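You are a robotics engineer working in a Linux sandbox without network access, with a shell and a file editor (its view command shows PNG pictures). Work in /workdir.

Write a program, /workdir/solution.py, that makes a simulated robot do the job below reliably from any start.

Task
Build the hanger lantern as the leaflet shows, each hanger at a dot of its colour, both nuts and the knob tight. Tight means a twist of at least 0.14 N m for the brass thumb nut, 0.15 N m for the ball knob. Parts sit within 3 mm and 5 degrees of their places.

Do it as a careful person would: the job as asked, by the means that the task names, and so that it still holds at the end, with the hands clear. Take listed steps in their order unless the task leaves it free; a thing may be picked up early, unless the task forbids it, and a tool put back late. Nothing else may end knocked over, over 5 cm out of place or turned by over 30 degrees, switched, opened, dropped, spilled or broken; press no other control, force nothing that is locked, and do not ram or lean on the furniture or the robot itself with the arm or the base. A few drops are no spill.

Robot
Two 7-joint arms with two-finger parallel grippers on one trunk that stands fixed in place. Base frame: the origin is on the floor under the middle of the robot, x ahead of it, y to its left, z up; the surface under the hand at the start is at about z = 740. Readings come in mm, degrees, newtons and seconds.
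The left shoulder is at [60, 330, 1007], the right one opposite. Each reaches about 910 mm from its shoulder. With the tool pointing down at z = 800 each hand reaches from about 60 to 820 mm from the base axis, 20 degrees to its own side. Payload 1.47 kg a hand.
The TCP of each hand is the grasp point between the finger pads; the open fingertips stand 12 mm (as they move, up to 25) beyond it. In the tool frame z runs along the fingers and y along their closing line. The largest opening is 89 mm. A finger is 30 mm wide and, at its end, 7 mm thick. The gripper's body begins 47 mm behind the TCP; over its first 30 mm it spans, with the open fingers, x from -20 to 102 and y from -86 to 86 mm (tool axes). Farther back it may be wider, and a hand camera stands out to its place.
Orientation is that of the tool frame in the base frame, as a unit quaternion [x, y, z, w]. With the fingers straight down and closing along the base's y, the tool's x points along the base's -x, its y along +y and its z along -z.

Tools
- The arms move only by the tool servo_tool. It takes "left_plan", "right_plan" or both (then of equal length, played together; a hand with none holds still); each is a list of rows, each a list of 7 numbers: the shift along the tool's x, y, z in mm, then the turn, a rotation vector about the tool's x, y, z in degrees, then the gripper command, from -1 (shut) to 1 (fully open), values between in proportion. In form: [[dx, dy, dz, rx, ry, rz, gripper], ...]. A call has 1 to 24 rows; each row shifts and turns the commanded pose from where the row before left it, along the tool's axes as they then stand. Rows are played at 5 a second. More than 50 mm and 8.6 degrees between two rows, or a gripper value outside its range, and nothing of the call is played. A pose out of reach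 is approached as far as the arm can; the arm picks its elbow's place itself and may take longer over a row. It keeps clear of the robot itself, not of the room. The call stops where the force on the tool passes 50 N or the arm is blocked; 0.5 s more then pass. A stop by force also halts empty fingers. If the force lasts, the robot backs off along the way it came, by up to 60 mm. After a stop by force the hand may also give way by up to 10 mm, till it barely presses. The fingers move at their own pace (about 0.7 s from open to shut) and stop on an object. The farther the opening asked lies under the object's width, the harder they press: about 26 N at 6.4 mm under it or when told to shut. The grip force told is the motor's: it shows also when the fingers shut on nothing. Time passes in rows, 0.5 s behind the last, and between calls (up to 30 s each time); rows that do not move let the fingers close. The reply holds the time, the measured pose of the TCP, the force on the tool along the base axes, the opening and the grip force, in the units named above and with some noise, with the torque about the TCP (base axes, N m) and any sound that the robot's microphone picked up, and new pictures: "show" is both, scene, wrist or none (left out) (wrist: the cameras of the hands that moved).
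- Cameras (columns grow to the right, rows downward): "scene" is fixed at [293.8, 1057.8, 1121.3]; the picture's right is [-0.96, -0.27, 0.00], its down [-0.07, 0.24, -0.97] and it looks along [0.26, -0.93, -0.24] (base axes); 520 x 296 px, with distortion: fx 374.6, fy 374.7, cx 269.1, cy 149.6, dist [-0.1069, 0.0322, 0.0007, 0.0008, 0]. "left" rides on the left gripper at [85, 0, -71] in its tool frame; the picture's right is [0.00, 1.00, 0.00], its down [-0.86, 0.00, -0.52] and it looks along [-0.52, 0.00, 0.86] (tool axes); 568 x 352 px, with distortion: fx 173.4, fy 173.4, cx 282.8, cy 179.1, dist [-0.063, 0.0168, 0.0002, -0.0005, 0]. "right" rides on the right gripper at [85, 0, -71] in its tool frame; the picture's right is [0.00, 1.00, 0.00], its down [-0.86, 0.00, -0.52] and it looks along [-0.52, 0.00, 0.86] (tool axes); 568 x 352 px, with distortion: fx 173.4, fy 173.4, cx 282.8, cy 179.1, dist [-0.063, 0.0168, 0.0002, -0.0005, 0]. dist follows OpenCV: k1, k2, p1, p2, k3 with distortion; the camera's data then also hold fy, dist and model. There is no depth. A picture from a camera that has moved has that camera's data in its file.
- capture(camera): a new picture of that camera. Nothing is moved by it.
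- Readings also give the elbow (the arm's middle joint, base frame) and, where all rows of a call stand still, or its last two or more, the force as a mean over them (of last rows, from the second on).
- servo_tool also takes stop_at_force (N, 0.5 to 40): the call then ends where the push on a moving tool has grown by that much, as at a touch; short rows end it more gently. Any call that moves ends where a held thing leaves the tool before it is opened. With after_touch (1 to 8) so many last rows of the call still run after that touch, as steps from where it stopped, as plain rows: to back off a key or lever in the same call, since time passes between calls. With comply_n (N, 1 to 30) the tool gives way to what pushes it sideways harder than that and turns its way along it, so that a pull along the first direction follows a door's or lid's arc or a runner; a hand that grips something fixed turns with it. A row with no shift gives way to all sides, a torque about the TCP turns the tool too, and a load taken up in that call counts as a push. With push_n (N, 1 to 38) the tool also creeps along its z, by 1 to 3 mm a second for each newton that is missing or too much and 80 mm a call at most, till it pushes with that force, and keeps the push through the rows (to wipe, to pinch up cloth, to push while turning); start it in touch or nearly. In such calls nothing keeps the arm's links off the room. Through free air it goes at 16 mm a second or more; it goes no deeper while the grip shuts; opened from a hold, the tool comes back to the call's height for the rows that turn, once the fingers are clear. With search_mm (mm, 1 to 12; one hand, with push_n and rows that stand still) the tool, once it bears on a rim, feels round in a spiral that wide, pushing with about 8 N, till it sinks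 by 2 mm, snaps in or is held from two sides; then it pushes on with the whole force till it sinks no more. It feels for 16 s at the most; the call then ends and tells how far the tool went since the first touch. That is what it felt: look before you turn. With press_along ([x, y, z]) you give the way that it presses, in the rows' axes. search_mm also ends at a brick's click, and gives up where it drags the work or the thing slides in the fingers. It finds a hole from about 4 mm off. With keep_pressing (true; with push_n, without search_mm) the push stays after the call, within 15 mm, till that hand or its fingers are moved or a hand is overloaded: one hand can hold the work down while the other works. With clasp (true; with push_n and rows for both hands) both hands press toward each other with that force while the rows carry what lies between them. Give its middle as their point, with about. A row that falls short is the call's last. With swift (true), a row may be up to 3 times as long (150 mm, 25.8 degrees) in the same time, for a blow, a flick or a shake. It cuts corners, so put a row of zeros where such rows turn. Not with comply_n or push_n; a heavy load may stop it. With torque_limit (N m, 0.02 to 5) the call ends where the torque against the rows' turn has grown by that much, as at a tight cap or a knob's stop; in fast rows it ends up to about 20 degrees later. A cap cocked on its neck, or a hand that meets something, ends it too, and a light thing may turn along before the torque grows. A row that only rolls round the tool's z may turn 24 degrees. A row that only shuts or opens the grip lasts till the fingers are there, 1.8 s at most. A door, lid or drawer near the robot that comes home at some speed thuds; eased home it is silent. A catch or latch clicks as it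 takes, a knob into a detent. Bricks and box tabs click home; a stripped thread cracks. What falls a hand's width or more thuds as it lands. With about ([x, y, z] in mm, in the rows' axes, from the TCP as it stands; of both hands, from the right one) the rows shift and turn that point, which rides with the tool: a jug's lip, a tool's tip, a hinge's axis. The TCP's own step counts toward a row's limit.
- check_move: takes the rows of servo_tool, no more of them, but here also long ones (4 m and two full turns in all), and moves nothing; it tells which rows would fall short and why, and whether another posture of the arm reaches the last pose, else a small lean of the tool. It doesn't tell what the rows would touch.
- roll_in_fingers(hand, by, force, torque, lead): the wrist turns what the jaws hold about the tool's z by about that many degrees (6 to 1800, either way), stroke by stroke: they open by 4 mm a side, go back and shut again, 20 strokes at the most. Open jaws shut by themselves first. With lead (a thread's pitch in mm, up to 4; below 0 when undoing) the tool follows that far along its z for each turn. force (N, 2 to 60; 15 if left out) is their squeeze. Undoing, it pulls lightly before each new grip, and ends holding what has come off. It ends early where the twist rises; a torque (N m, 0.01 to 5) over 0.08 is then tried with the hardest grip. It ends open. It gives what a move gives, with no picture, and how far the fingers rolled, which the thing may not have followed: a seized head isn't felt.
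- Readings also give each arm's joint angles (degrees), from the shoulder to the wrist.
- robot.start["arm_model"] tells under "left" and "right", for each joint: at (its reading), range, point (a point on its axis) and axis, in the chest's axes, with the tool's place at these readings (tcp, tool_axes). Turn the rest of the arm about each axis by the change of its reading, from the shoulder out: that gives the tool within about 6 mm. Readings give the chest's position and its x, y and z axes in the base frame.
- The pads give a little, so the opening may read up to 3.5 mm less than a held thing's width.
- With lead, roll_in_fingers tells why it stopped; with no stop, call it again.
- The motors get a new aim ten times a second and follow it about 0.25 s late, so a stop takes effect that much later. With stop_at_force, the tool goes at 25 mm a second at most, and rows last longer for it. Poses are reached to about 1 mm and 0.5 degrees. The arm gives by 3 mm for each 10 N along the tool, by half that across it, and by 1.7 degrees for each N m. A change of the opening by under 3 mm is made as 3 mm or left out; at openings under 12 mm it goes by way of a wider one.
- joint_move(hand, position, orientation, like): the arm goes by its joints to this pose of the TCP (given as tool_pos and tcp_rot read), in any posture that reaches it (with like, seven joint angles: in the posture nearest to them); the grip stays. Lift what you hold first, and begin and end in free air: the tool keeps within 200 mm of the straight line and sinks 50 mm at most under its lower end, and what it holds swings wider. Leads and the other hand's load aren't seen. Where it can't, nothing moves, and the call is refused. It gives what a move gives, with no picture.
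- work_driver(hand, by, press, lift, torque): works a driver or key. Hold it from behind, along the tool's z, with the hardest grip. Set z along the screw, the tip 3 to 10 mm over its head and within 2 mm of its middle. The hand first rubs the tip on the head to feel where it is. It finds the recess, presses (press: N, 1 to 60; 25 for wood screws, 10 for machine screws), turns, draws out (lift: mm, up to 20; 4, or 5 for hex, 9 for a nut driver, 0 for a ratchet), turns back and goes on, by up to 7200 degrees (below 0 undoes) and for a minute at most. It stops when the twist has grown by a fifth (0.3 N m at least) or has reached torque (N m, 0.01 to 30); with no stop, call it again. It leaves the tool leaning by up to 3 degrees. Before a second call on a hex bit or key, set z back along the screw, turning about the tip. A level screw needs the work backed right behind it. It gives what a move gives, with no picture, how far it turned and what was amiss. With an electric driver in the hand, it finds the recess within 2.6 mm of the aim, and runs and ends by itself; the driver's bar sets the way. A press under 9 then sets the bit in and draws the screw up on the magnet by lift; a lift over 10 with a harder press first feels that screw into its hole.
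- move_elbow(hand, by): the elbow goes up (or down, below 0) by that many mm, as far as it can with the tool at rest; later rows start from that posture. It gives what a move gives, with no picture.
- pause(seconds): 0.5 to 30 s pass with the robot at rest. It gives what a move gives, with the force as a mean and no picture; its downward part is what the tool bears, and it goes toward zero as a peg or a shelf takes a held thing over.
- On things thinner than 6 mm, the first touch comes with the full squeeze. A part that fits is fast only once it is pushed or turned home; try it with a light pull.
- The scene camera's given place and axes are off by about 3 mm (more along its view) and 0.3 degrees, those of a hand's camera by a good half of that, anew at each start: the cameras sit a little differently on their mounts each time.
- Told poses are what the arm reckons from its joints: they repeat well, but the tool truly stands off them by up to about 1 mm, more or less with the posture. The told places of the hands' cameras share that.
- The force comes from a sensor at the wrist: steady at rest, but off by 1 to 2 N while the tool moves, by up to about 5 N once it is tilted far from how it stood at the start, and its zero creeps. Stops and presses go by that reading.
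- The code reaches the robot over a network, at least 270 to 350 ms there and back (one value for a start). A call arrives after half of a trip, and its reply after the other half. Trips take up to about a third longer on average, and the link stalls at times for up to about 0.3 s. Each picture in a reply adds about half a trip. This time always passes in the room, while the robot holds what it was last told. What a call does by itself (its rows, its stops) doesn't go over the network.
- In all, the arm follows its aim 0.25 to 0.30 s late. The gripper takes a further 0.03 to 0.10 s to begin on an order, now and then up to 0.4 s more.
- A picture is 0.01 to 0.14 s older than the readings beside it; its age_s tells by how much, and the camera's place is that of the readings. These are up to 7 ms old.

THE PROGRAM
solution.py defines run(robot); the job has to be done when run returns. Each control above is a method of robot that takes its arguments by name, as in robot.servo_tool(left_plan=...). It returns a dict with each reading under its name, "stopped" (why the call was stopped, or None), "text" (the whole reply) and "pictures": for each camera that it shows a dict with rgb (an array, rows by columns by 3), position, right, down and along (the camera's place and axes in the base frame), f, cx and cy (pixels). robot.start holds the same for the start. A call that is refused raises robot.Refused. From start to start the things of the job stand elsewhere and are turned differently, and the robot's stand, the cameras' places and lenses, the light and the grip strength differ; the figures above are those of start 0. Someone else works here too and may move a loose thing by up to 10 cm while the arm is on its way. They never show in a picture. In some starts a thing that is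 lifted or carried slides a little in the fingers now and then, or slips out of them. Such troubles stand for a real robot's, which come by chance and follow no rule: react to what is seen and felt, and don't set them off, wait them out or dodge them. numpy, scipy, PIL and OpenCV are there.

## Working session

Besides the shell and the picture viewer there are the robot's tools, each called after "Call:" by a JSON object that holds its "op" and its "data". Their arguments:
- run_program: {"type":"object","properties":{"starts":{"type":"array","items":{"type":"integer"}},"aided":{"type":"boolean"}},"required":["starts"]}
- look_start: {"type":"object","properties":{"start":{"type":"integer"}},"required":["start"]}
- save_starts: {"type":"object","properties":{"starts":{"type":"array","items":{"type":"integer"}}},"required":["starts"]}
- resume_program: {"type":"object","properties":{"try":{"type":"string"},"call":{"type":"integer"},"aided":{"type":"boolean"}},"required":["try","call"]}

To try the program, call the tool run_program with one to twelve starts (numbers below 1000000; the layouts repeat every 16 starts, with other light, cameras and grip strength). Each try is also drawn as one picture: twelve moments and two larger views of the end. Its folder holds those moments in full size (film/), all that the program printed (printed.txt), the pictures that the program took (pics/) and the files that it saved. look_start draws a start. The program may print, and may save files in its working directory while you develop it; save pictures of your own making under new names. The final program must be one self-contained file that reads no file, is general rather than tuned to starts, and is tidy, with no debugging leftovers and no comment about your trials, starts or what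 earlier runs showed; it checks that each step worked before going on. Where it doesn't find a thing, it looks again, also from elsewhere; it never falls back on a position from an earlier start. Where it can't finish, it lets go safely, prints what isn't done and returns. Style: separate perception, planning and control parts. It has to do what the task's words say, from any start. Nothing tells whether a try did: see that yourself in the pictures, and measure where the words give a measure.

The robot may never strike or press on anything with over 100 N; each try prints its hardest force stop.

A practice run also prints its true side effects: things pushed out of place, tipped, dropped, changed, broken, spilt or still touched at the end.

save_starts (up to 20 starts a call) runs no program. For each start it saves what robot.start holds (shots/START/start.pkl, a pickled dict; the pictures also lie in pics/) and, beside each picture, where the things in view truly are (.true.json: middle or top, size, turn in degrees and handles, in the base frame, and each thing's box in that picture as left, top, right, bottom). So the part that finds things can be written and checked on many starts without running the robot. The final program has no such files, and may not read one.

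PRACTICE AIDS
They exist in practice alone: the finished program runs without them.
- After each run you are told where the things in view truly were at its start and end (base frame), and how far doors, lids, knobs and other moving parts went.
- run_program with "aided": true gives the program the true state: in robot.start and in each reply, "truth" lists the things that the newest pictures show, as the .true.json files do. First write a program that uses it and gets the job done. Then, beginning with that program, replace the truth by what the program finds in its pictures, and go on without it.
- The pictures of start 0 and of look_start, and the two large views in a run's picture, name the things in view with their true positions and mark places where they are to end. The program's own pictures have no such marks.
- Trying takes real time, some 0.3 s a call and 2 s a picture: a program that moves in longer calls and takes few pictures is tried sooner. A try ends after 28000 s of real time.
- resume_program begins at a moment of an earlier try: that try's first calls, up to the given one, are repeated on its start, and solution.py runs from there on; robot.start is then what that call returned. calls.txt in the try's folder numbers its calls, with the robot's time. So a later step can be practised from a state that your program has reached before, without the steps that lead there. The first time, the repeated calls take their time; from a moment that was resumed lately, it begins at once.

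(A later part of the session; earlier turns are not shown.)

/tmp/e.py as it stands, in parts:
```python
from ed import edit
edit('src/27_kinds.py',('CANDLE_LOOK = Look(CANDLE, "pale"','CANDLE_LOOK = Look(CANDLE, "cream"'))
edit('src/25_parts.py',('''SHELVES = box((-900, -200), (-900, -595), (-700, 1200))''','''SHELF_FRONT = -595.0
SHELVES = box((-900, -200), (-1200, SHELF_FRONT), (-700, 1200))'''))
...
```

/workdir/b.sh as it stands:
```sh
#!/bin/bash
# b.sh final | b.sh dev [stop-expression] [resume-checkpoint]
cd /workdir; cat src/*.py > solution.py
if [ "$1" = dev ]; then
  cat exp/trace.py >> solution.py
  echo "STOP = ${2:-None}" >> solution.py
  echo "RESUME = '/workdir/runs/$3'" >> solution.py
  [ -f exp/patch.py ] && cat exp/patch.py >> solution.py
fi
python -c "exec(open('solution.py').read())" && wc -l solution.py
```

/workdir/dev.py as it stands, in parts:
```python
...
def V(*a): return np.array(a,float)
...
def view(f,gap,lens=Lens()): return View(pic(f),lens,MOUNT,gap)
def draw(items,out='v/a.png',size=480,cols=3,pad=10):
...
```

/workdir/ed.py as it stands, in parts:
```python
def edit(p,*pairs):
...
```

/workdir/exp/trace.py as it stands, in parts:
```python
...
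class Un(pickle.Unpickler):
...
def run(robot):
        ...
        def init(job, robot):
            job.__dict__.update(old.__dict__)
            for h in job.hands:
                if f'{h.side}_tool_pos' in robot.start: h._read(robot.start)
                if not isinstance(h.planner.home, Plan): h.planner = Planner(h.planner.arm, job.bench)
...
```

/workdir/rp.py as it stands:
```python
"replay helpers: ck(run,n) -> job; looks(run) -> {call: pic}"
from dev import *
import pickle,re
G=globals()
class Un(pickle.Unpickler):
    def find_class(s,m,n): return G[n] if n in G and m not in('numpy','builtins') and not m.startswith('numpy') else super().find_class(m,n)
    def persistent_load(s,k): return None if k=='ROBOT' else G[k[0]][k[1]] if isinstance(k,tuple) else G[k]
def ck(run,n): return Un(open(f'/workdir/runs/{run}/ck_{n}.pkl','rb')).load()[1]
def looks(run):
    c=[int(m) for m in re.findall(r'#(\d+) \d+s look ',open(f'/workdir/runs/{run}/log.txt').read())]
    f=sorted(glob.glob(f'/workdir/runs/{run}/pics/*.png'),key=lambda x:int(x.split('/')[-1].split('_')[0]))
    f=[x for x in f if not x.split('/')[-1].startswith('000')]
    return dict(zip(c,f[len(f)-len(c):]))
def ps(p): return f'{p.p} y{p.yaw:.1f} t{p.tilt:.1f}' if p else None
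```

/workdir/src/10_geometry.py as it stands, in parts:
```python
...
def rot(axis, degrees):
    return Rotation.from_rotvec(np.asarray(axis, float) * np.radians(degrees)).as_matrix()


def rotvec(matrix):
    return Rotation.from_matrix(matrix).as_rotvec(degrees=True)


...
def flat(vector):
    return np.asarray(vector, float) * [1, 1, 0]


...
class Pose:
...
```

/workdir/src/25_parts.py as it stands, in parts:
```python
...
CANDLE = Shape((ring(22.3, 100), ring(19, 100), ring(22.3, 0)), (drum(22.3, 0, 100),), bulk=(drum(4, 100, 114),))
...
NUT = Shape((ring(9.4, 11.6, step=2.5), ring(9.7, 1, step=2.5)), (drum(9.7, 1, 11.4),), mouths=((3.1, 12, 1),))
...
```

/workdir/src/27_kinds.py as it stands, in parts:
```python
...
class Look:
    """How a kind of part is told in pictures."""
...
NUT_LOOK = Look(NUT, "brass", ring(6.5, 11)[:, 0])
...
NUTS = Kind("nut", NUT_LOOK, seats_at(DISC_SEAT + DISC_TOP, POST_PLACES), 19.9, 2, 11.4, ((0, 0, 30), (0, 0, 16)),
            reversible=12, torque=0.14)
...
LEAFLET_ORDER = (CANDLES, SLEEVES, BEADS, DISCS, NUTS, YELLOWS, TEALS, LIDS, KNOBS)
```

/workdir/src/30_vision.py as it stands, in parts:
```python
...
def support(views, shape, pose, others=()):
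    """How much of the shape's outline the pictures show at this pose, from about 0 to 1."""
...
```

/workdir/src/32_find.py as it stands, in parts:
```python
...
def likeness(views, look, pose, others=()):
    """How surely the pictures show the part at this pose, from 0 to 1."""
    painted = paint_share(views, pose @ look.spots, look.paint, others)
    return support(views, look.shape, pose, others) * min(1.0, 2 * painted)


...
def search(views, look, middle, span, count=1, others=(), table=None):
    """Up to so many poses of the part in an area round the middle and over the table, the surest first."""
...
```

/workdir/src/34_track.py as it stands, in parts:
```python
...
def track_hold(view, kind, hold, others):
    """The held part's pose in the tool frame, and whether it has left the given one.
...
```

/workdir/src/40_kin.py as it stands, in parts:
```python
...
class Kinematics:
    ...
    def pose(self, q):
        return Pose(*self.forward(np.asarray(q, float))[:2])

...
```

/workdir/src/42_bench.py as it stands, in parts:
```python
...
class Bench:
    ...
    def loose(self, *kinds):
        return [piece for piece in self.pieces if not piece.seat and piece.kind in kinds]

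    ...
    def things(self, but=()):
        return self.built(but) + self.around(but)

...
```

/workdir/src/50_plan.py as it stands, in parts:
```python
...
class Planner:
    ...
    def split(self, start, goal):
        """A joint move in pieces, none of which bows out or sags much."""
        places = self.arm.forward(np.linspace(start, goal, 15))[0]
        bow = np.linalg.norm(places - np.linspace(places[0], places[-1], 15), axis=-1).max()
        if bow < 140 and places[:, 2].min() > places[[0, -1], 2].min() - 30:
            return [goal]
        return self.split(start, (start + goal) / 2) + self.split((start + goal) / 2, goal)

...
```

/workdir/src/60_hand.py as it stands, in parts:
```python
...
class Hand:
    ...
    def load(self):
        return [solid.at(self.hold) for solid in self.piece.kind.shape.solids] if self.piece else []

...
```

```bash
cd /workdir; ls exp runs
```

```text
exp:
ctl.py
e1.py
e2.py
e3.py
e4.py
e5.py
e6.py
e7.py
probe_patch.py
trace.py

runs:
002_start1
003_start0
004_start0
005_start0
006_start0
007_start0
008_start0
009_start0
010_start0
011_start0
012_start1
012_start10
012_start11
012_start13
012_start14
012_start15
012_start2
012_start4
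012_start5
012_start6
012_start7
012_start8
013_start0
014_start0
015_start0
016_start0
016_start1
017_start0
018_start0
019_start0
020_start0
021_start0
022_start11
022_start2
022_start5
022_start6
023_start17
023_start19
023_start20
023_start21
023_start22
023_start23
023_start24
023_start25
023_start26
023_start27
023_start29
023_start31
```

```bash
cd /workdir && grep -n "CANDLE_LOOK = \|SHELF_FRONT\|BLENDS" src/*.py | head; cp -r src /tmp/src_before_e
python - <<'EOF'
s=open('/tmp/e.py').read()
s=s.replace("""edit('src/25_parts.py',('CANDLE_LOOK = Look(CANDLE, "pale"','CANDLE_LOOK = Look(CANDLE, "cream"'),
(""","""edit('src/27_kinds.py',('CANDLE_LOOK = Look(CANDLE, "pale"','CANDLE_LOOK = Look(CANDLE, "cream"'))
edit('src/25_parts.py',(""")
open('/tmp/e.py','w').write(s)
EOF
cat ed.py; PYTHONPATH=. python /tmp/e.py; cat dev.py | head -40
```

```text
src/27_kinds.py:24:CANDLE_LOOK = Look(CANDLE, "pale", ring(14, 94)[:, 0])
def edit(p,*pairs):
    p='/workdir/'+p;s=open(p).read()
    for a,b in pairs:
        if isinstance(a,tuple):
            assert s.count(a[0])==1,(p,a,s.count(a[0]))
            i=s.index(a[0]);j=s.index(a[1],i) if a[1] else len(s);s=s[:i]+b+s[j:]
        else:
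            assert s.count(a)==1,(p,a,s.count(a));s=s.replace(a,b)
    open(p,'w').write(s)
import glob,json,sys,time
for f in sorted(glob.glob('/workdir/src/*.py')): exec(compile(open(f).read(),f,'exec'))
from data import *
np.set_printoptions(precision=2,suppress=True,linewidth=200)
a=np.radians(31.16)
MOUNT0=Pose(np.array([85.05,0,-70.3]),np.array([[0,1,0],[-np.cos(a),0,-np.sin(a)],[-np.sin(a),0,np.cos(a)]]).T)
def V(*a): return np.array(a,float)
def pic(f):
    f=f.replace('.png','');d=json.load(open(f+'.json'));d['rgb']=cv2.imread(f+'.png')[:,:,::-1].copy();return d
def view(f,gap,lens=Lens()): return View(pic(f),lens,MOUNT,gap)
def draw(items,out='v/a.png',size=480,cols=3,pad=10):
    "items: (view,[(shape,pose,others)])"
    ims=[]
    for v,things in items:
        uv=np.concatenate([v.project(p@visible(v,s,p,o)[:,0]) for s,p,o in things])
        if not len(uv): continue
        lo=np.maximum(uv.min(0)-pad,0).astype(int);hi=np.minimum(uv.max(0)+pad,v.rgb.shape[1::-1]).astype(int)
        k=size/max(hi-lo);im=cv2.resize(v.rgb[lo[1]:hi[1],lo[0]:hi[0],::-1].astype(np.uint8),None,fx=k,fy=k,interpolation=cv2.INTER_CUBIC)
        for p in np.clip(uv,-999,999): cv2.circle(im,tuple(((p-lo+.5)*k).astype(int)),1,(255,0,255),-1)
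        ims.append(cv2.copyMakeBorder(im,0,size+2-im.shape[0],0,size+2-im.shape[1],0))
    cols=min(cols,len(ims))
    while len(ims)%cols:ims.append(ims[0]*0)
    cv2.imwrite(out,np.vstack([np.hstack(ims[i:i+cols]) for i in range(0,len(ims),cols)]))
import pickle
def lens_of(s,i=0): return Lens(Pose(*pickle.load(open('/workdir/seat.pkl','rb'))[s,i]))
def survey_views(s): return [view(f,0,lens_of(s)) for f in lefts(s)[2:]]
def v0(run,n,gap,side='left'): return view(f'/workdir/runs/{run:03d}_start0/pics/{n:03d}_{side}',gap,lens_of(0,side=='right'))
def dimfit(make,D,cases,reaches=(3,2.5,2,1.5,1.5,1.2),sig=1.):
    "cases: [views,pose,doubt,others]"
    K=list(D);D=dict(D);xs=[np.zeros(6) for c in cases]
    for it,reach in enumerate(reaches):
        H=np.eye(len(K))/sig**2;b=np.zeros(len(K));back=[];rs=[]
        shapes=[make(D)]+[make({**D,k:D[k]+1e-4}) for k in K]
        for (vs,p0,doubt,oth),x in zip(cases,xs):
            doubt=np.array(doubt,float);p=nudged(p0,x*doubt);R=[];W=[];A=[];G=[]
            for v in vs:
                eye=p.inv@v.pose.p;m=shapes[0].outline(eye);k=v.unhidden(carried(m,p),oth)
                if not k.any(): continue
                f,n,w=v.snap(carried(m[k],p),reach);res=lambda q,pts:((v.project(q@pts)-f)*n).sum(1)
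                r=res(p,m[k,0]);R.append(r);W.append(w/(1+(r/(.2*reach))**2)/.4**2)
```

```bash
cd /workdir && ./b.sh final && cat t22.py t23.py lg.sh; nproc; sed -n 1,75p runs/023_start25/log.txt | cut -c1-200 | tail -40
```

```text
1821 solution.py
from rp import *
st=pickle.load(open('shots/29/start.pkl','rb'));print(st['right_joint angles'],st['right_tool_pos'])
class R: start=st
b=Bench(upright(V(667,105,749)));b.unseen=[RACKS_AREA];L,H=Hand(R,'left',b),Hand(R,'right',b)
eye=Scout.RACK_EYES[0];pl=H.planner.looks(b.site@flat(eye),[-Z],eye[2],H.posture,H.opening)
for p in pl[:3]:
    r=H.route(p);print(round(p.cost,1),p.q.round(),p.way[0].p,[q.round() for q in r] if r is not None else None)
q=np.linspace(H.posture,pl[0].q,9);print(H.planner.arm.forward(q)[0].round())
from rp import *
import os
BXY={0:(567,4),3:(567,4),1:(517,4),2:(617,54),12:(617,54),4:(667,104),11:(667,104),13:(667,104),5:(567,54),9:(567,54),6:(667,-46),7:(567,104),8:(567,104),14:(567,104),10:(567,-46),15:(567,-46)}
rows=[]
for s in sorted(int(x) for x in os.listdir('shots')):
    st=pickle.load(open(f'shots/{s}/start.pkl','rb'))
    class R: start=st
    b=Bench(upright(V(*BXY[s%16],749)));L,H=Hand(R,'left',b),Hand(R,'right',b)
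    g=[h.planner.gaps(h.posture[None],gripper(89),[SHELVES.at(b.site),LEAFLET.at(b.site),RACKS_AREA.at(b.site)])[0] for h in (L,H)]
    other=[drum(60,z-60,z+60,at=(x,y)) for x,y,z in H.planner.arm.links(H.posture)]+[x.at(H.pose) for x in gripper(89)]
    go=L.planner.gaps(L.posture[None],gripper(89),other).min()
    rows.append([*L.pose.p,*H.pose.p,L.pose.tilt,H.pose.tilt,L.pose.yaw%360,H.pose.yaw%360])
    if min(g[0].min(),g[1].min(),go)<30: print(s,s%16,L.pose.p.round(),H.pose.p.round(),g[0].round(),g[1].round(),round(go),H.q.round())
rows=np.array(rows);print(len(rows));print(np.percentile(rows,[0,10,50,90,100],axis=0).round())
print(rows[np.argsort(rows[:,4])[:8]].round())
#!/bin/bash
# lg.sh run [from-call] [to-call] : compact log
awk -v a=${2:-0} -v b=${3:-99999} '{if (match($0,/#[0-9]+/)) n=substr($0,RSTART+1,RLENGTH-1)+0; if (n>=a && n<=b) print}' runs/$1/log.txt | sed 's/  */ /g; s/\[ /[/g' | cut -c1-210
2
      0.40 [386.6 154.2 750.6] y129.1 t90.0 
      0.40 [630.9 273.6 748.1] y0.0 t0.0
   #18 47s jm l p[ 385.   272.9 1131.7] e[ 0.   0.2 -0.1] F[0.2 0.  0. ] Tz0.00 gap0.0 q [10, -36, 0, 124, 0, 82, 0]
   #19 49s jm r p[ 414.2 -289.2 1074.8] e[ 0.1 -0.4 -0.6] F[-0.1  0.2  0.2] Tz0.02 gap88.7 q [-2, -14, -1, 113, 14, 94, -133]
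   #20 49s look right off [ 0.2 -0.3 -0.7]
   #21 52s jm r p[ 553.8 -249.3 1075.7] e[-0.3 -0.4  0.3] F[-0.1  0.   0.3] Tz0.00 gap88.7 q [0, 14, 2, 81, 14, 96, -128]
   #22 52s look right off [ 0.  -0.5 -0.2]
   #23 55s play1 r p[ 553.8 -249.3 1075.6] e[-0.3 -0.4  0.2] F[-0.2 -0.1  0. ] Tz0.00 gap24.8
   #24 58s jm r p[ 525.9   44.2 1047.5] e[ 0.5 -1.1 -0.3] F[0.2 0.1 0. ] Tz0.00 gap24.8 q [38, 16, 3, 86, -5, 69, -129]
   #25 58s look right off [ 0.6 -1.4 -0.6]
   #26 65s jm r p[ 547.5   10.9 1047. ] e[-0.4  0.   0.4] F[0.3 0.1 0. ] Tz0.00 gap24.8 q [36, 14, -3, 89, 6, 66, 103]
   #27 65s look right off [ 0.4 -0.1  0.3]
  CAL [-0.9  0.  -3.3] [-0.35, 0.22, 0.15] [567.1  54.8 748.7] y-0.0 t0.1
  SEARCH yellow 2 [ 507.2 -254.7  748.6] (170, 140) 0.8s 
      0.57 [ 413.6 -168.7  752.3] y-0.6 t1.0 
      0.52 [ 553.4 -169.2  751.9] y-0.1 t1.2 
      0.48 [ 412.4 -279.8  753. ] y0.0 t1.2 
      0.45 [ 552.3 -280.3  752.5] y0.1 t1.4
  SEARCH teal 2 [ 507.2 -254.7  748.6] (170, 140) 0.8s 
      0.56 [ 412.7 -225.3  752.6] y0.0 t1.2 
      0.56 [ 552.9 -224.7  752.2] y-0.2 t1.1 
      0.52 [ 552.5 -335.4  752.4] y-0.0 t1.3 
      0.51 [ 412.4 -335.3  752.2] y-0.1 t1.3
== #27 65s add candle
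   #28 70s play1 r p[ 547.6   10.8 1046.9] e[-0.3 -0.1  0.3] F[0.1 0.3 0.2] Tz-0.01 gap0.0
   #29 74s jm r p[ 384.6 -272.8 1132.2] e[-0.4 -0.1  0.4] F[0.  0.1 0.3] Tz-0.01 gap0.0 q [10, -36, 0, 124, 0, 81, 0]
   #30 75s play1 l p[ 385.   272.7 1132.3] e[0.  0.  0.5] F[-0.1 -0.1  0. ] Tz0.00 gap45.0
   #31 77s jm l p[458.8 232.6 985. ] e[ 0.2 -0.9 -0.4] F[-0.4 -0.1 -0.6] Tz0.00 gap45.3 q [10, 1, 0, 112, 6, 83, 0]
   #32 77s look left off [ 0.6 -0.3  0. ]
   #33 80s jm l p[446.9 189.5 983.6] e[ 0.3 -0.3 -0.3] F[-0.2  0.  -0.1] Tz-0.01 gap45.3 q [18, -1, 8, 114, -12, 80, -78]
   #34 80s look left off [ 0.4 -0.1 -0.1]
  SEARCH pale 2 [427.  223.5 748.6] 30 0.0s
  SEARCH pale 2 [427.  223.5 748.6] 140 0.9s
   #35 85s jm l p[447.3 234.3 868.7] e[ 0.1  0.6 -0.5] F[-0.2  0.1 -0.1] Tz0.01 gap45.3 q [7, 6, 0, 126, 13, 64, -150]
   #36 85s look left off [ 0.2  0.3 -0.2]
  SEARCH pale 1 [397.6 205.4 748.6] 130 0.2s 
      0.53 [427.4 223.2 747.7] y0.0 t0.0
   #37 88s jm l p[390.2 252.  980.9] e[-0.   0.2 -0.4] F[-0.2 -0.2 -0.3] Tz0.01 gap45.0 q [10, -42, 0, 157, 8, 46, -147]
   #38 88s look left off [-0.3  0.1  0.7]
   #39 91s jm l p[447.2 189.  983.4] e[ 0.2 -0.4 -0.3] F[-0.2 -0.2 -0.1] Tz-0.02 gap45.3 q [24, -1, 3, 114, -12, 80, -78]
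```

```bash
cd /workdir && python - <<'EOF'
s=open('rp.py').read()
s=s.replace("def ck(run,n): return Un(open(f'/workdir/runs/{run}/ck_{n}.pkl','rb')).load()[1]","""def ck(run,n):
    j=Un(open(f'/workdir/runs/{run}/ck_{n}.pkl','rb')).load()[1]
    if 'unseen' in j.bench.__dict__: del j.bench.unseen; j.bench.base_seen=True; j.bench.in_hand=[]
    return j""")
open('rp.py','w').write(s)
s=open('exp/trace.py').read()
s=s.replace("            job.__dict__.update(old.__dict__)\n","            job.__dict__.update(old.__dict__)\n            if 'unseen' in job.bench.__dict__: del job.bench.unseen; job.bench.base_seen=True; job.bench.in_hand=[]\n")
open('exp/trace.py','w').write(s)
EOF
cat > t26.py <<'EOF'
from rp import *
num=lambda s:np.array([float(x) for x in re.findall(r'-?\d+\.?\d*',s)])
def replay(run,verbose=False):
    L=looks(run);job=None;out=[];known=None;gap={};T=0;n_=0
    for l in open(f'runs/{run}/log.txt'):
        m=re.match(r'== #(\d+) \d+s add (.*)',l)
        if m:
            name=m[2].strip();kind=[k for k in LEAFLET_ORDER if k.name==name][0]
            import os
            if os.path.exists(f'runs/{run}/ck_{m[1]}.pkl'): job=ck(run,int(m[1]))
        if ' take ' in l: known=None
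        m=re.search(r' ([lr]) p\[.*gap([\d.]+)',l)
        if m: gap[m[1]]=float(m[2])
        m=re.search(r'#(\d+) \d+s look (\w+)',l)
        if m: n,side=int(m[1]),m[2]
        m=re.match(r'\s+hold \[(.*?)\] d \[(.*?)\] rot \[(.*?)\] sup (\S+) world \[(.*?)\] y(\S+) t(\S+)',l)
        if m and job:
            h=job.left if side=='left' else job.right
            v=view(L[n],gap[side[0]],h.lens)
            if known is None:
                if float(m[7])>20: known=False
                else:
                    known=Pose(num(m[1])-num(m[2]),v.tool.R.T@rot(Z,float(m[6])))
                    w=num(m[5]);pc=min(job.bench.loose(kind),key=lambda p:np.linalg.norm(flat(p.pose.p-w)),default=None)
            if known is False: continue
            t=time.time();r,slid=track_hold(v,kind,known,job.bench.things([pc]));T+=time.time()-t;n_+=1
            d=r.p-num(m[1]);s=support([v],kind.shape,v.tool@r,job.bench.things([pc]))
            if slid or verbose or np.abs(d).max()>0.8: print(' ',run,n,name,'SLID' if slid else '', 'vs log',d,'vs known',r.p-known.p,rotvec(r.R@known.R.T),f'sup {s:.2f} was {m[4]}')
            if slid: known=r
    print(run,n_,f'{T/max(n_,1):.2f}s')
for r in sys.argv[1:]: replay(r)
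EOF
(python t26.py 023_start17 023_start19 023_start20 023_start21 023_start22 023_start23 > /tmp/a.txt 2>&1 &  python t26.py 023_start24 023_start25 023_start26 023_start27 023_start31 021_start0 > /tmp/b.txt 2>&1; wait); cat /tmp/a.txt /tmp/b.txt
```

```text
  023_start17 70 sleeve SLID vs log [ 0.05  0.08 -0.12] vs known [-0.25 -0.42 -0.82] [-0.18 -3.06  0.42] sup 0.58 was 0.39
  023_start17 72 sleeve  vs log [-0.28 -0.31 -0.99] vs known [-0.03 -0.09 -0.47] [-0.02 -0.18  0.07] sup 0.60 was 0.38
  023_start17 74 sleeve  vs log [-0.67 -0.2  -0.82] vs known [-0.02  0.02 -0.2 ] [-0.03 -0.1   0.01] sup 0.59 was 0.34
  023_start17 78 sleeve  vs log [-1.41 -0.03 -0.24] vs known [ 0.15 -0.01  0.68] [-0.03  0.31  0.03] sup 0.60 was 0.46
  023_start17 82 sleeve  vs log [-1.01  0.42 -2.24] vs known [0.04 0.05 0.08] [-0.03  0.03  0.  ] sup 0.59 was 0.46
  023_start17 86 sleeve  vs log [-0.66 -0.03  1.38] vs known [ 0.09 -0.    0.4 ] [-0.02  0.17  0.03] sup 0.59 was 0.58
023_start17 30 0.37s
023_start19 16 0.33s
023_start20 73 0.45s
023_start21 0 0.00s
023_start22 13 0.38s
023_start23 16 0.34s
023_start24 13 0.42s
  023_start25 48 candle SLID vs log [-0.06  0.01  0.07] vs known [-13.06   0.21   9.67] [-0.09 -0.16 -0.1 ] sup 0.71 was 0.71
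023_start25 16 0.32s
  023_start26 105 bead  vs log [-1.04 -0.01  1.01] vs known [ 0.06 -0.01 -0.09] [ 0.01 -0.37  0.  ] sup 0.49 was 0.48
023_start26 19 0.34s
  023_start27 141 disc  vs log [-0.18 -0.   -1.07] vs known [-0.38 -0.   -1.27] [-0.16  1.38 -0.47] sup 0.19 was 0.51
  023_start27 150 disc  vs log [-0.12 -0.08 -2.13] vs known [-0.52 -0.08  0.17] [ 0.07  0.24 -0.65] sup 0.14 was 0.60
  023_start27 154 disc  vs log [ 0.04  0.21 -5.29] vs known [-0.46  0.31 -2.99] [-0.37 -2.26 -0.88] sup 0.21 was 0.60
  023_start27 158 disc  vs log [-0.08  0.2  -5.3 ] vs known [-0.58  0.2  -3.  ] [-0.25 -2.87 -0.87] sup 0.22 was 0.60
  023_start27 162 disc  vs log [-0.03  0.27 -5.27] vs known [-0.53  0.27 -2.97] [-0.36 -2.59 -0.81] sup 0.20 was 0.60
  023_start27 166 disc  vs log [ 0.04 -0.06 -2.42] vs known [-0.46 -0.06 -0.12] [ 0.04  0.38 -0.79] sup 0.14 was 0.60
  023_start27 170 disc  vs log [-0.05  0.28 -4.97] vs known [-0.55  0.28 -2.67] [-0.34 -1.56 -0.81] sup 0.18 was 0.61
  023_start27 174 disc  vs log [-0.08  0.28 -5.19] vs known [-0.58  0.28 -2.99] [-0.42 -2.33 -0.98] sup 0.21 was 0.60
  023_start27 178 disc  vs log [-0.01  0.03 -3.75] vs known [-0.51  0.03 -1.55] [-0.25  0.66 -0.11] sup 0.15 was 0.60
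  023_start27 182 disc  vs log [-0.16  0.19 -5.5 ] vs known [-0.66  0.19 -3.3 ] [-0.15 -2.73 -0.94] sup 0.20 was 0.61
  023_start27 186 disc  vs log [ 0.04  0.04 -3.93] vs known [-0.56  0.04 -1.73] [-0.31  0.08 -0.18] sup 0.17 was 0.60
  023_start27 190 disc  vs log [-0.13 -0.08 -2.58] vs known [-0.63 -0.08 -0.38] [ 0.12 -0.33 -0.87] sup 0.14 was 0.61
  023_start27 194 disc  vs log [-0.04  0.26 -5.09] vs known [-0.54  0.26 -2.99] [-0.31 -2.11 -0.96] sup 0.20 was 0.61
  023_start27 238 disc  vs log [-0.17  0.21  1.05] vs known [-0.67  0.11  0.95] [-0.33  0.06  0.17] sup 0.22 was 0.59
023_start27 46 0.47s
023_start31 16 0.39s
  021_start0 177 nut SLID vs log [-6.71 -0.01  6.11] vs known [-6.51 -0.01  6.11] [ 0.01 -0.22  0.  ] sup 0.36 was 0.27
  021_start0 181 nut  vs log [-6.14 -0.    5.38] vs known [-0.03  0.01  0.06] [-0.01 -0.02 -0.  ] sup 0.37 was 0.28
  021_start0 363 yellow hanger  vs log [-0.13  2.66 -0.09] vs known [-0.73  2.86 -0.69] [-0.45 -0.32 -0.69] sup 0.34 was 0.41
  021_start0 366 yellow hanger  vs log [0.24 1.44 0.29] vs known [ 0.04  2.34 -0.31] [-0.52 -0.08 -0.15] sup 0.35 was 0.46
  021_start0 368 yellow hanger  vs log [-0.43  2.66  0.52] vs known [-0.63  3.96 -0.38] [-0.79 -0.22 -0.49] sup 0.32 was 0.43
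  021_start0 370 yellow hanger  vs log [-0.06  2.11  0.63] vs known [-0.66  2.71 -0.47] [-0.53 -0.26 -0.4 ] sup 0.34 was 0.43
  021_start0 392 yellow hanger  vs log [-0.56  0.24  0.83] vs known [ 0.04 -1.96  1.13] [ 0.44 -0.1   0.1 ] sup 0.41 was 0.38
  021_start0 395 yellow hanger  vs log [-0.82  1.    1.13] vs known [-0.22 -0.3   1.43] [ 0.2  -0.11 -0.37] sup 0.49 was 0.45
  021_start0 397 yellow hanger  vs log [-0.79  0.37  0.86] vs known [-0.29 -0.93  1.46] [ 0.22 -0.13  0.01] sup 0.45 was 0.43
  021_start0 399 yellow hanger  vs log [-0.79  1.31  0.94] vs known [-0.29 -0.29  1.24] [ 0.18 -0.16 -0.33] sup 0.46 was 0.42
  021_start0 422 yellow hanger  vs log [ 0.96  0.4  -0.25] vs known [ 0.36  0.6  -0.35] [-0.2   0.01  0.17] sup 0.33 was 0.43
  021_start0 426 yellow hanger  vs log [ 0.26  1.87 -0.03] vs known [-0.34  2.47 -0.03] [-0.52 -0.08 -0.21] sup 0.33 was 0.45
  021_start0 428 yellow hanger  vs log [ 0.04  2.23 -0.77] vs known [-1.46  3.73 -0.77] [-0.59 -0.41 -0.86] sup 0.30 was 0.43
  021_start0 430 yellow hanger  vs log [ 0.91  0.26 -0.14] vs known [-0.79  1.46 -0.34] [-0.27 -0.24 -0.25] sup 0.31 was 0.42
  021_start0 434 yellow hanger  vs log [ 0.85  1.29 -0.91] vs known [-1.25  2.29 -0.71] [-0.51 -0.37 -0.14] sup 0.32 was 0.42
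  021_start0 438 yellow hanger  vs log [ 1.61  0.33 -0.79] vs known [-0.79  1.83 -0.39] [-0.42 -0.23 -0.07] sup 0.32 was 0.41
  021_start0 442 yellow hanger  vs log [ 1.08  0.62 -0.91] vs known [-1.52  2.42 -0.81] [-0.48 -0.45 -0.27] sup 0.33 was 0.43
  021_start0 446 yellow hanger  vs log [ 2.14 -0.03 -1.1 ] vs known [-0.46  1.47 -0.4 ] [-0.46 -0.18  0.31] sup 0.32 was 0.41
  021_start0 450 yellow hanger  vs log [ 1.44  0.83 -1.23] vs known [-1.26  2.13 -0.63] [-0.47 -0.36 -0.09] sup 0.35 was 0.44
  021_start0 454 yellow hanger  vs log [ 1.29  0.54 -0.86] vs known [-1.31  1.54 -0.56] [-0.41 -0.36  0.11] sup 0.32 was 0.43
  021_start0 480 yellow hanger  vs log [ 1.86 -1.13  0.45] vs known [ 0.06  0.07 -0.35] [-0.44  0.12  1.17] sup 0.35 was 0.43
  021_start0 485 yellow hanger  vs log [-0.18  2.67 -0.78] vs known [-1.48  3.37 -1.18] [-0.77 -0.29 -0.15] sup 0.31 was 0.44
  021_start0 487 yellow hanger  vs log [ 0.45  1.94 -0.52] vs known [-1.25  2.64 -1.32] [-0.66 -0.27  0.04] sup 0.34 was 0.42
  021_start0 510 teal hanger  vs log [-0.17  1.73 -0.29] vs known [-0.27  1.53 -0.59] [-0.25 -0.08 -0.28] sup 0.44 was 0.45
  021_start0 513 teal hanger  vs log [-0.37  2.6  -0.12] vs known [-0.97  2.4  -0.52] [-0.36 -0.24 -0.57] sup 0.46 was 0.49
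  021_start0 515 teal hanger  vs log [-1.1   3.84 -0.12] vs known [-1.1   3.34 -0.72] [-0.46 -0.27 -0.92] sup 0.43 was 0.47
  021_start0 517 teal hanger  vs log [-0.99  3.19 -0.03] vs known [-0.99  2.79 -0.63] [-0.44 -0.26 -0.63] sup 0.45 was 0.45
  021_start0 540 teal hanger  vs log [ 1.16  1.02 -0.65] vs known [ 0.26  1.22 -0.95] [-0.47  0.15  0.51] sup 0.35 was 0.47
  021_start0 543 teal hanger  vs log [ 0.48  3.42 -1.18] vs known [-1.12  3.92 -1.48] [-0.69 -0.19 -0.71] sup 0.36 was 0.51
  021_start0 545 teal hanger  vs log [-0.37  3.13 -1.57] vs known [-2.07  3.83 -1.67] [-0.49 -0.42 -1.17] sup 0.34 was 0.47
  021_start0 547 teal hanger  vs log [ 1.09  1.77 -1.64] vs known [-1.21  2.67 -1.44] [-0.47 -0.37 -0.47] sup 0.37 was 0.50
  021_start0 570 teal hanger  vs log [-0.7   2.68  0.12] vs known [-0.9   2.18 -0.18] [-0.34 -0.26 -0.49] sup 0.43 was 0.47
  021_start0 573 teal hanger  vs log [-0.4   2.78  0.2 ] vs known [-0.6   2.08 -0.2 ] [-0.39 -0.2  -0.27] sup 0.46 was 0.48
  021_start0 575 teal hanger  vs log [-0.69  2.92  0.21] vs known [-1.09  2.82 -0.39] [-0.43 -0.32 -0.67] sup 0.41 was 0.46
  021_start0 577 teal hanger  vs log [-1.28  2.49 -0.01] vs known [-1.28  2.09 -0.41] [-0.36 -0.39 -0.37] sup 0.44 was 0.46
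  021_start0 600 teal hanger  vs log [0.66 0.33 1.41] vs known [2.26 1.33 0.71] [-0.58  0.57  0.71] sup 0.33 was 0.49
  021_start0 619 teal hanger  vs log [1.47 1.21 0.26] vs known [ 3.27  1.11 -0.44] [-0.71  1.06  1.23] sup 0.33 was 0.49
  021_start0 640 teal hanger  vs log [-0.19  3.51 -0.42] vs known [ 1.01  3.91 -2.02] [-0.61  0.54 -0.89] sup 0.38 was 0.50
  021_start0 642 teal hanger SLID vs log [0.23 1.81 0.04] vs known [ 0.33  4.81 -1.96] [-0.59  0.46 -1.58] sup 0.40 was 0.47
  021_start0 644 teal hanger  vs log [-0.42  2.99 -0.36] vs known [-0.25  1.38 -0.3 ] [-0.24 -0.11 -0.25] sup 0.43 was 0.52
  021_start0 654 teal hanger  vs log [-1.51  4.06  1.77] vs known [-2.64  1.65 -1.08] [-0.42 -0.68  0.04] sup 0.43 was 0.51
  021_start0 658 teal hanger  vs log [-1.66  4.46  2.45] vs known [-2.99  2.05 -1.29] [-0.52 -0.78  0.07] sup 0.43 was 0.50
  021_start0 662 teal hanger  vs log [-2.08  4.63  2.45] vs known [-3.21  1.92 -1.4 ] [-0.49 -0.84  0.07] sup 0.43 was 0.49
  021_start0 666 teal hanger  vs log [-1.5   4.72  2.31] vs known [-3.33  2.11 -1.43] [-0.55 -0.88  0.1 ] sup 0.43 was 0.50
  021_start0 670 teal hanger  vs log [-2.12  4.97  2.43] vs known [-3.95  2.06 -1.61] [-0.49 -1.03 -0.01] sup 0.43 was 0.49
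  021_start0 674 teal hanger  vs log [-1.91  5.34  2.17] vs known [-3.54  2.43 -1.87] [-0.65 -0.93  0.18] sup 0.43 was 0.50
  021_start0 678 teal hanger  vs log [-1.76  5.44  2.36] vs known [-3.39  2.52 -1.59] [-0.71 -0.89  0.27] sup 0.42 was 0.50
  021_start0 682 teal hanger  vs log [-1.89  5.3   2.21] vs known [-4.53  2.39 -2.13] [-0.58 -1.19  0.02] sup 0.42 was 0.50
021_start0 66 0.41s
```

```bash
cd /workdir && ./lg.sh 021_start0 160 190 | grep -v "jm\|play" | head -40; cat > t27.py <<'EOF'
from rp import *
run='021_start0';L=looks(run)
print({k:v.split('/')[-1] for k,v in L.items() if 160<k<200})
EOF
python t27.py; ls runs/021_start0/*.pkl | head -30
```

```text
 #161 302s look left off [0.9 -0.4 -0.2]
 #163 304s look left off [-0.1 -0.3 0. ]
 SEARCH brass 2 [464.7 143.4 749.8] 30 0.1s 
 0.60 [464.1 142.9 750.4] y0.0 t0.0
 PLAN left az-30 l-0 c8 [25, 9, 0, 133, 0, 39, -5] 2.6s
 - #163 304s take nut
 #166 310s look left off [0.1 -0.2 -0.1]
 measure nut [464.4 143.1 750.3] y0.0 t0.0 d [0.3 0.2 -0.1] like 0.49
 truth brass thumb nut [464.0, 144.0, 755.0] -61.0 0 [749.0, 761.0]
 #171 318s look left off [0.3 0.3 -0. ]
 hold [0.2 -0. 26.9] d [0.1 -0. 0. ] rot [-0. 0.1 0. ] sup 0.40 world [464.9 143.3 788.4] y-0.0 t0.2
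 truth brass thumb nut [464.0, 144.0, 793.0] -62.0 0 [787.0, 799.0]
 - #171 318s bring
 PLAN left az-45 l-0 c3 [36, 34, 0, 58, 0, 88, -9] 0.8s
 #175 326s look left off [0.3 -0. 0.1]
 hold [0.2 -0. 26.9] d [-0. 0. 0.] rot [0. 0.2 0. ] sup 0.34 world [566.1 -41.8 1010.5] y-15.0 t0.2
 truth brass thumb nut [566.0, -41.0, 1015.0] -77.0 0 [1009.0, 1021.0]
 #177 329s look left off [-0.1 0.3 -0.1]
 hold [0.3 -0. 26.9] d [0.1 0. 0. ] rot [-0. 0. 0.] sup 0.27 world [566. -42.1 996. ] y-15.0 t0.2
 truth brass thumb nut [566.0, -41.0, 1001.0] -77.0 0 [995.0, 1007.0]
 - #177 329s lower
 #179 333s TOUCH7 l p[562.3 -45.1 1019.2] e[-0.1 0.3 0.1] F[-0.3 -0.1 0.1] Tz0.00 gap19.7
 HEIGHT 12.3
 #181 334s look left off [-0.1 -0.1 -0.1]
 hold [-0.3 -0. 27.7] d [-0.6 -0. -0.1] rot [0. -0.1 -0. ] sup 0.28 world [562.1 -45.2 994.6] y-15.5 t0.1
 truth brass thumb nut [562.0, -44.0, 1000.0] -77.0 0 [994.0, 1006.0]
 #183 338s TOUCH7 l p[566.3 -42.5 1014. ] e[0.2 0.2 0. ] F[0.2 -0.2 -0.3] Tz0.00 gap19.7
 HEIGHT 6.2
 - #187 345s confirm nut 7
 #188 345s look left off [-0.2 -0.2 0.7]
 measure nut [565.6 -42.5 987.6] y-15.5 t0.1 d [-0.5 -0.4 -0.2] like 0.39
 truth brass thumb nut [566.0, -42.0, 992.0] -173.0 0 [986.0, 998.0]
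== #188 345s tighten nut
 TEAM left az-30 l0 120 c3 hold az-45 l45 c7 1.4s
{161: '194_left.png', 163: '196_left.png', 166: '199_left.png', 171: '205_left.png', 175: '209_left.png', 177: '212_left.png', 181: '216_left.png', 188: '223_left.png'}
runs/021_start0/ck_157.pkl
runs/021_start0/ck_188.pkl
runs/021_start0/ck_254.pkl
runs/021_start0/ck_282.pkl
runs/021_start0/ck_345.pkl
runs/021_start0/ck_375.pkl
runs/021_start0/ck_404.pkl
runs/021_start0/ck_463.pkl
runs/021_start0/ck_492.pkl
runs/021_start0/ck_522.pkl
runs/021_start0/ck_552.pkl
runs/021_start0/ck_582.pkl
runs/021_start0/ck_611.pkl
runs/021_start0/ck_628.pkl
runs/021_start0/ck_689.pkl
runs/021_start0/ck_724.pkl
runs/021_start0/ck_755.pkl
runs/021_start0/ck_818.pkl
```

```bash
cd /workdir && cat > t27.py <<'EOF'
from rp import *
run='021_start0';L=looks(run);job=ck(run,157)
it=[]
for n in (171,175,177,181):
    v=view(L[n],19.7,job.left.lens)
    known=Pose(V(0.2,0,26.9),v.tool.R.T)
    r,s=track_hold(v,NUTS,known,[])
    print(n,r.p,s,support([v],NUT,v.tool@known),support([v],NUT,v.tool@r),likeness([v],NUT_LOOK,v.tool@known),likeness([v],NUT_LOOK,v.tool@r))
    it.append((v,[(NUT,v.tool@r,())]))
draw(it,size=400,cols=4,pad=22)
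EOF
python t27.py
```

```text
171 [ 0.13 -0.04 26.92] False 0.3978550038216617 0.4003185058094894 0.3978550038216617 0.4003185058094894
175 [ 0.16 -0.01 26.91] False 0.3291059627364181 0.33535228133704026 0.3291059627364181 0.33535228133704026
177 [-6.41 -0.02 32.99] True 0.26494519008302886 0.3626845395535725 0.26494519008302886 0.3626845395535725
181 [-6.61  0.03 33.15] True 0.28747267546626604 0.38810893201154045 0.28747267546626604 0.38810893201154045
```

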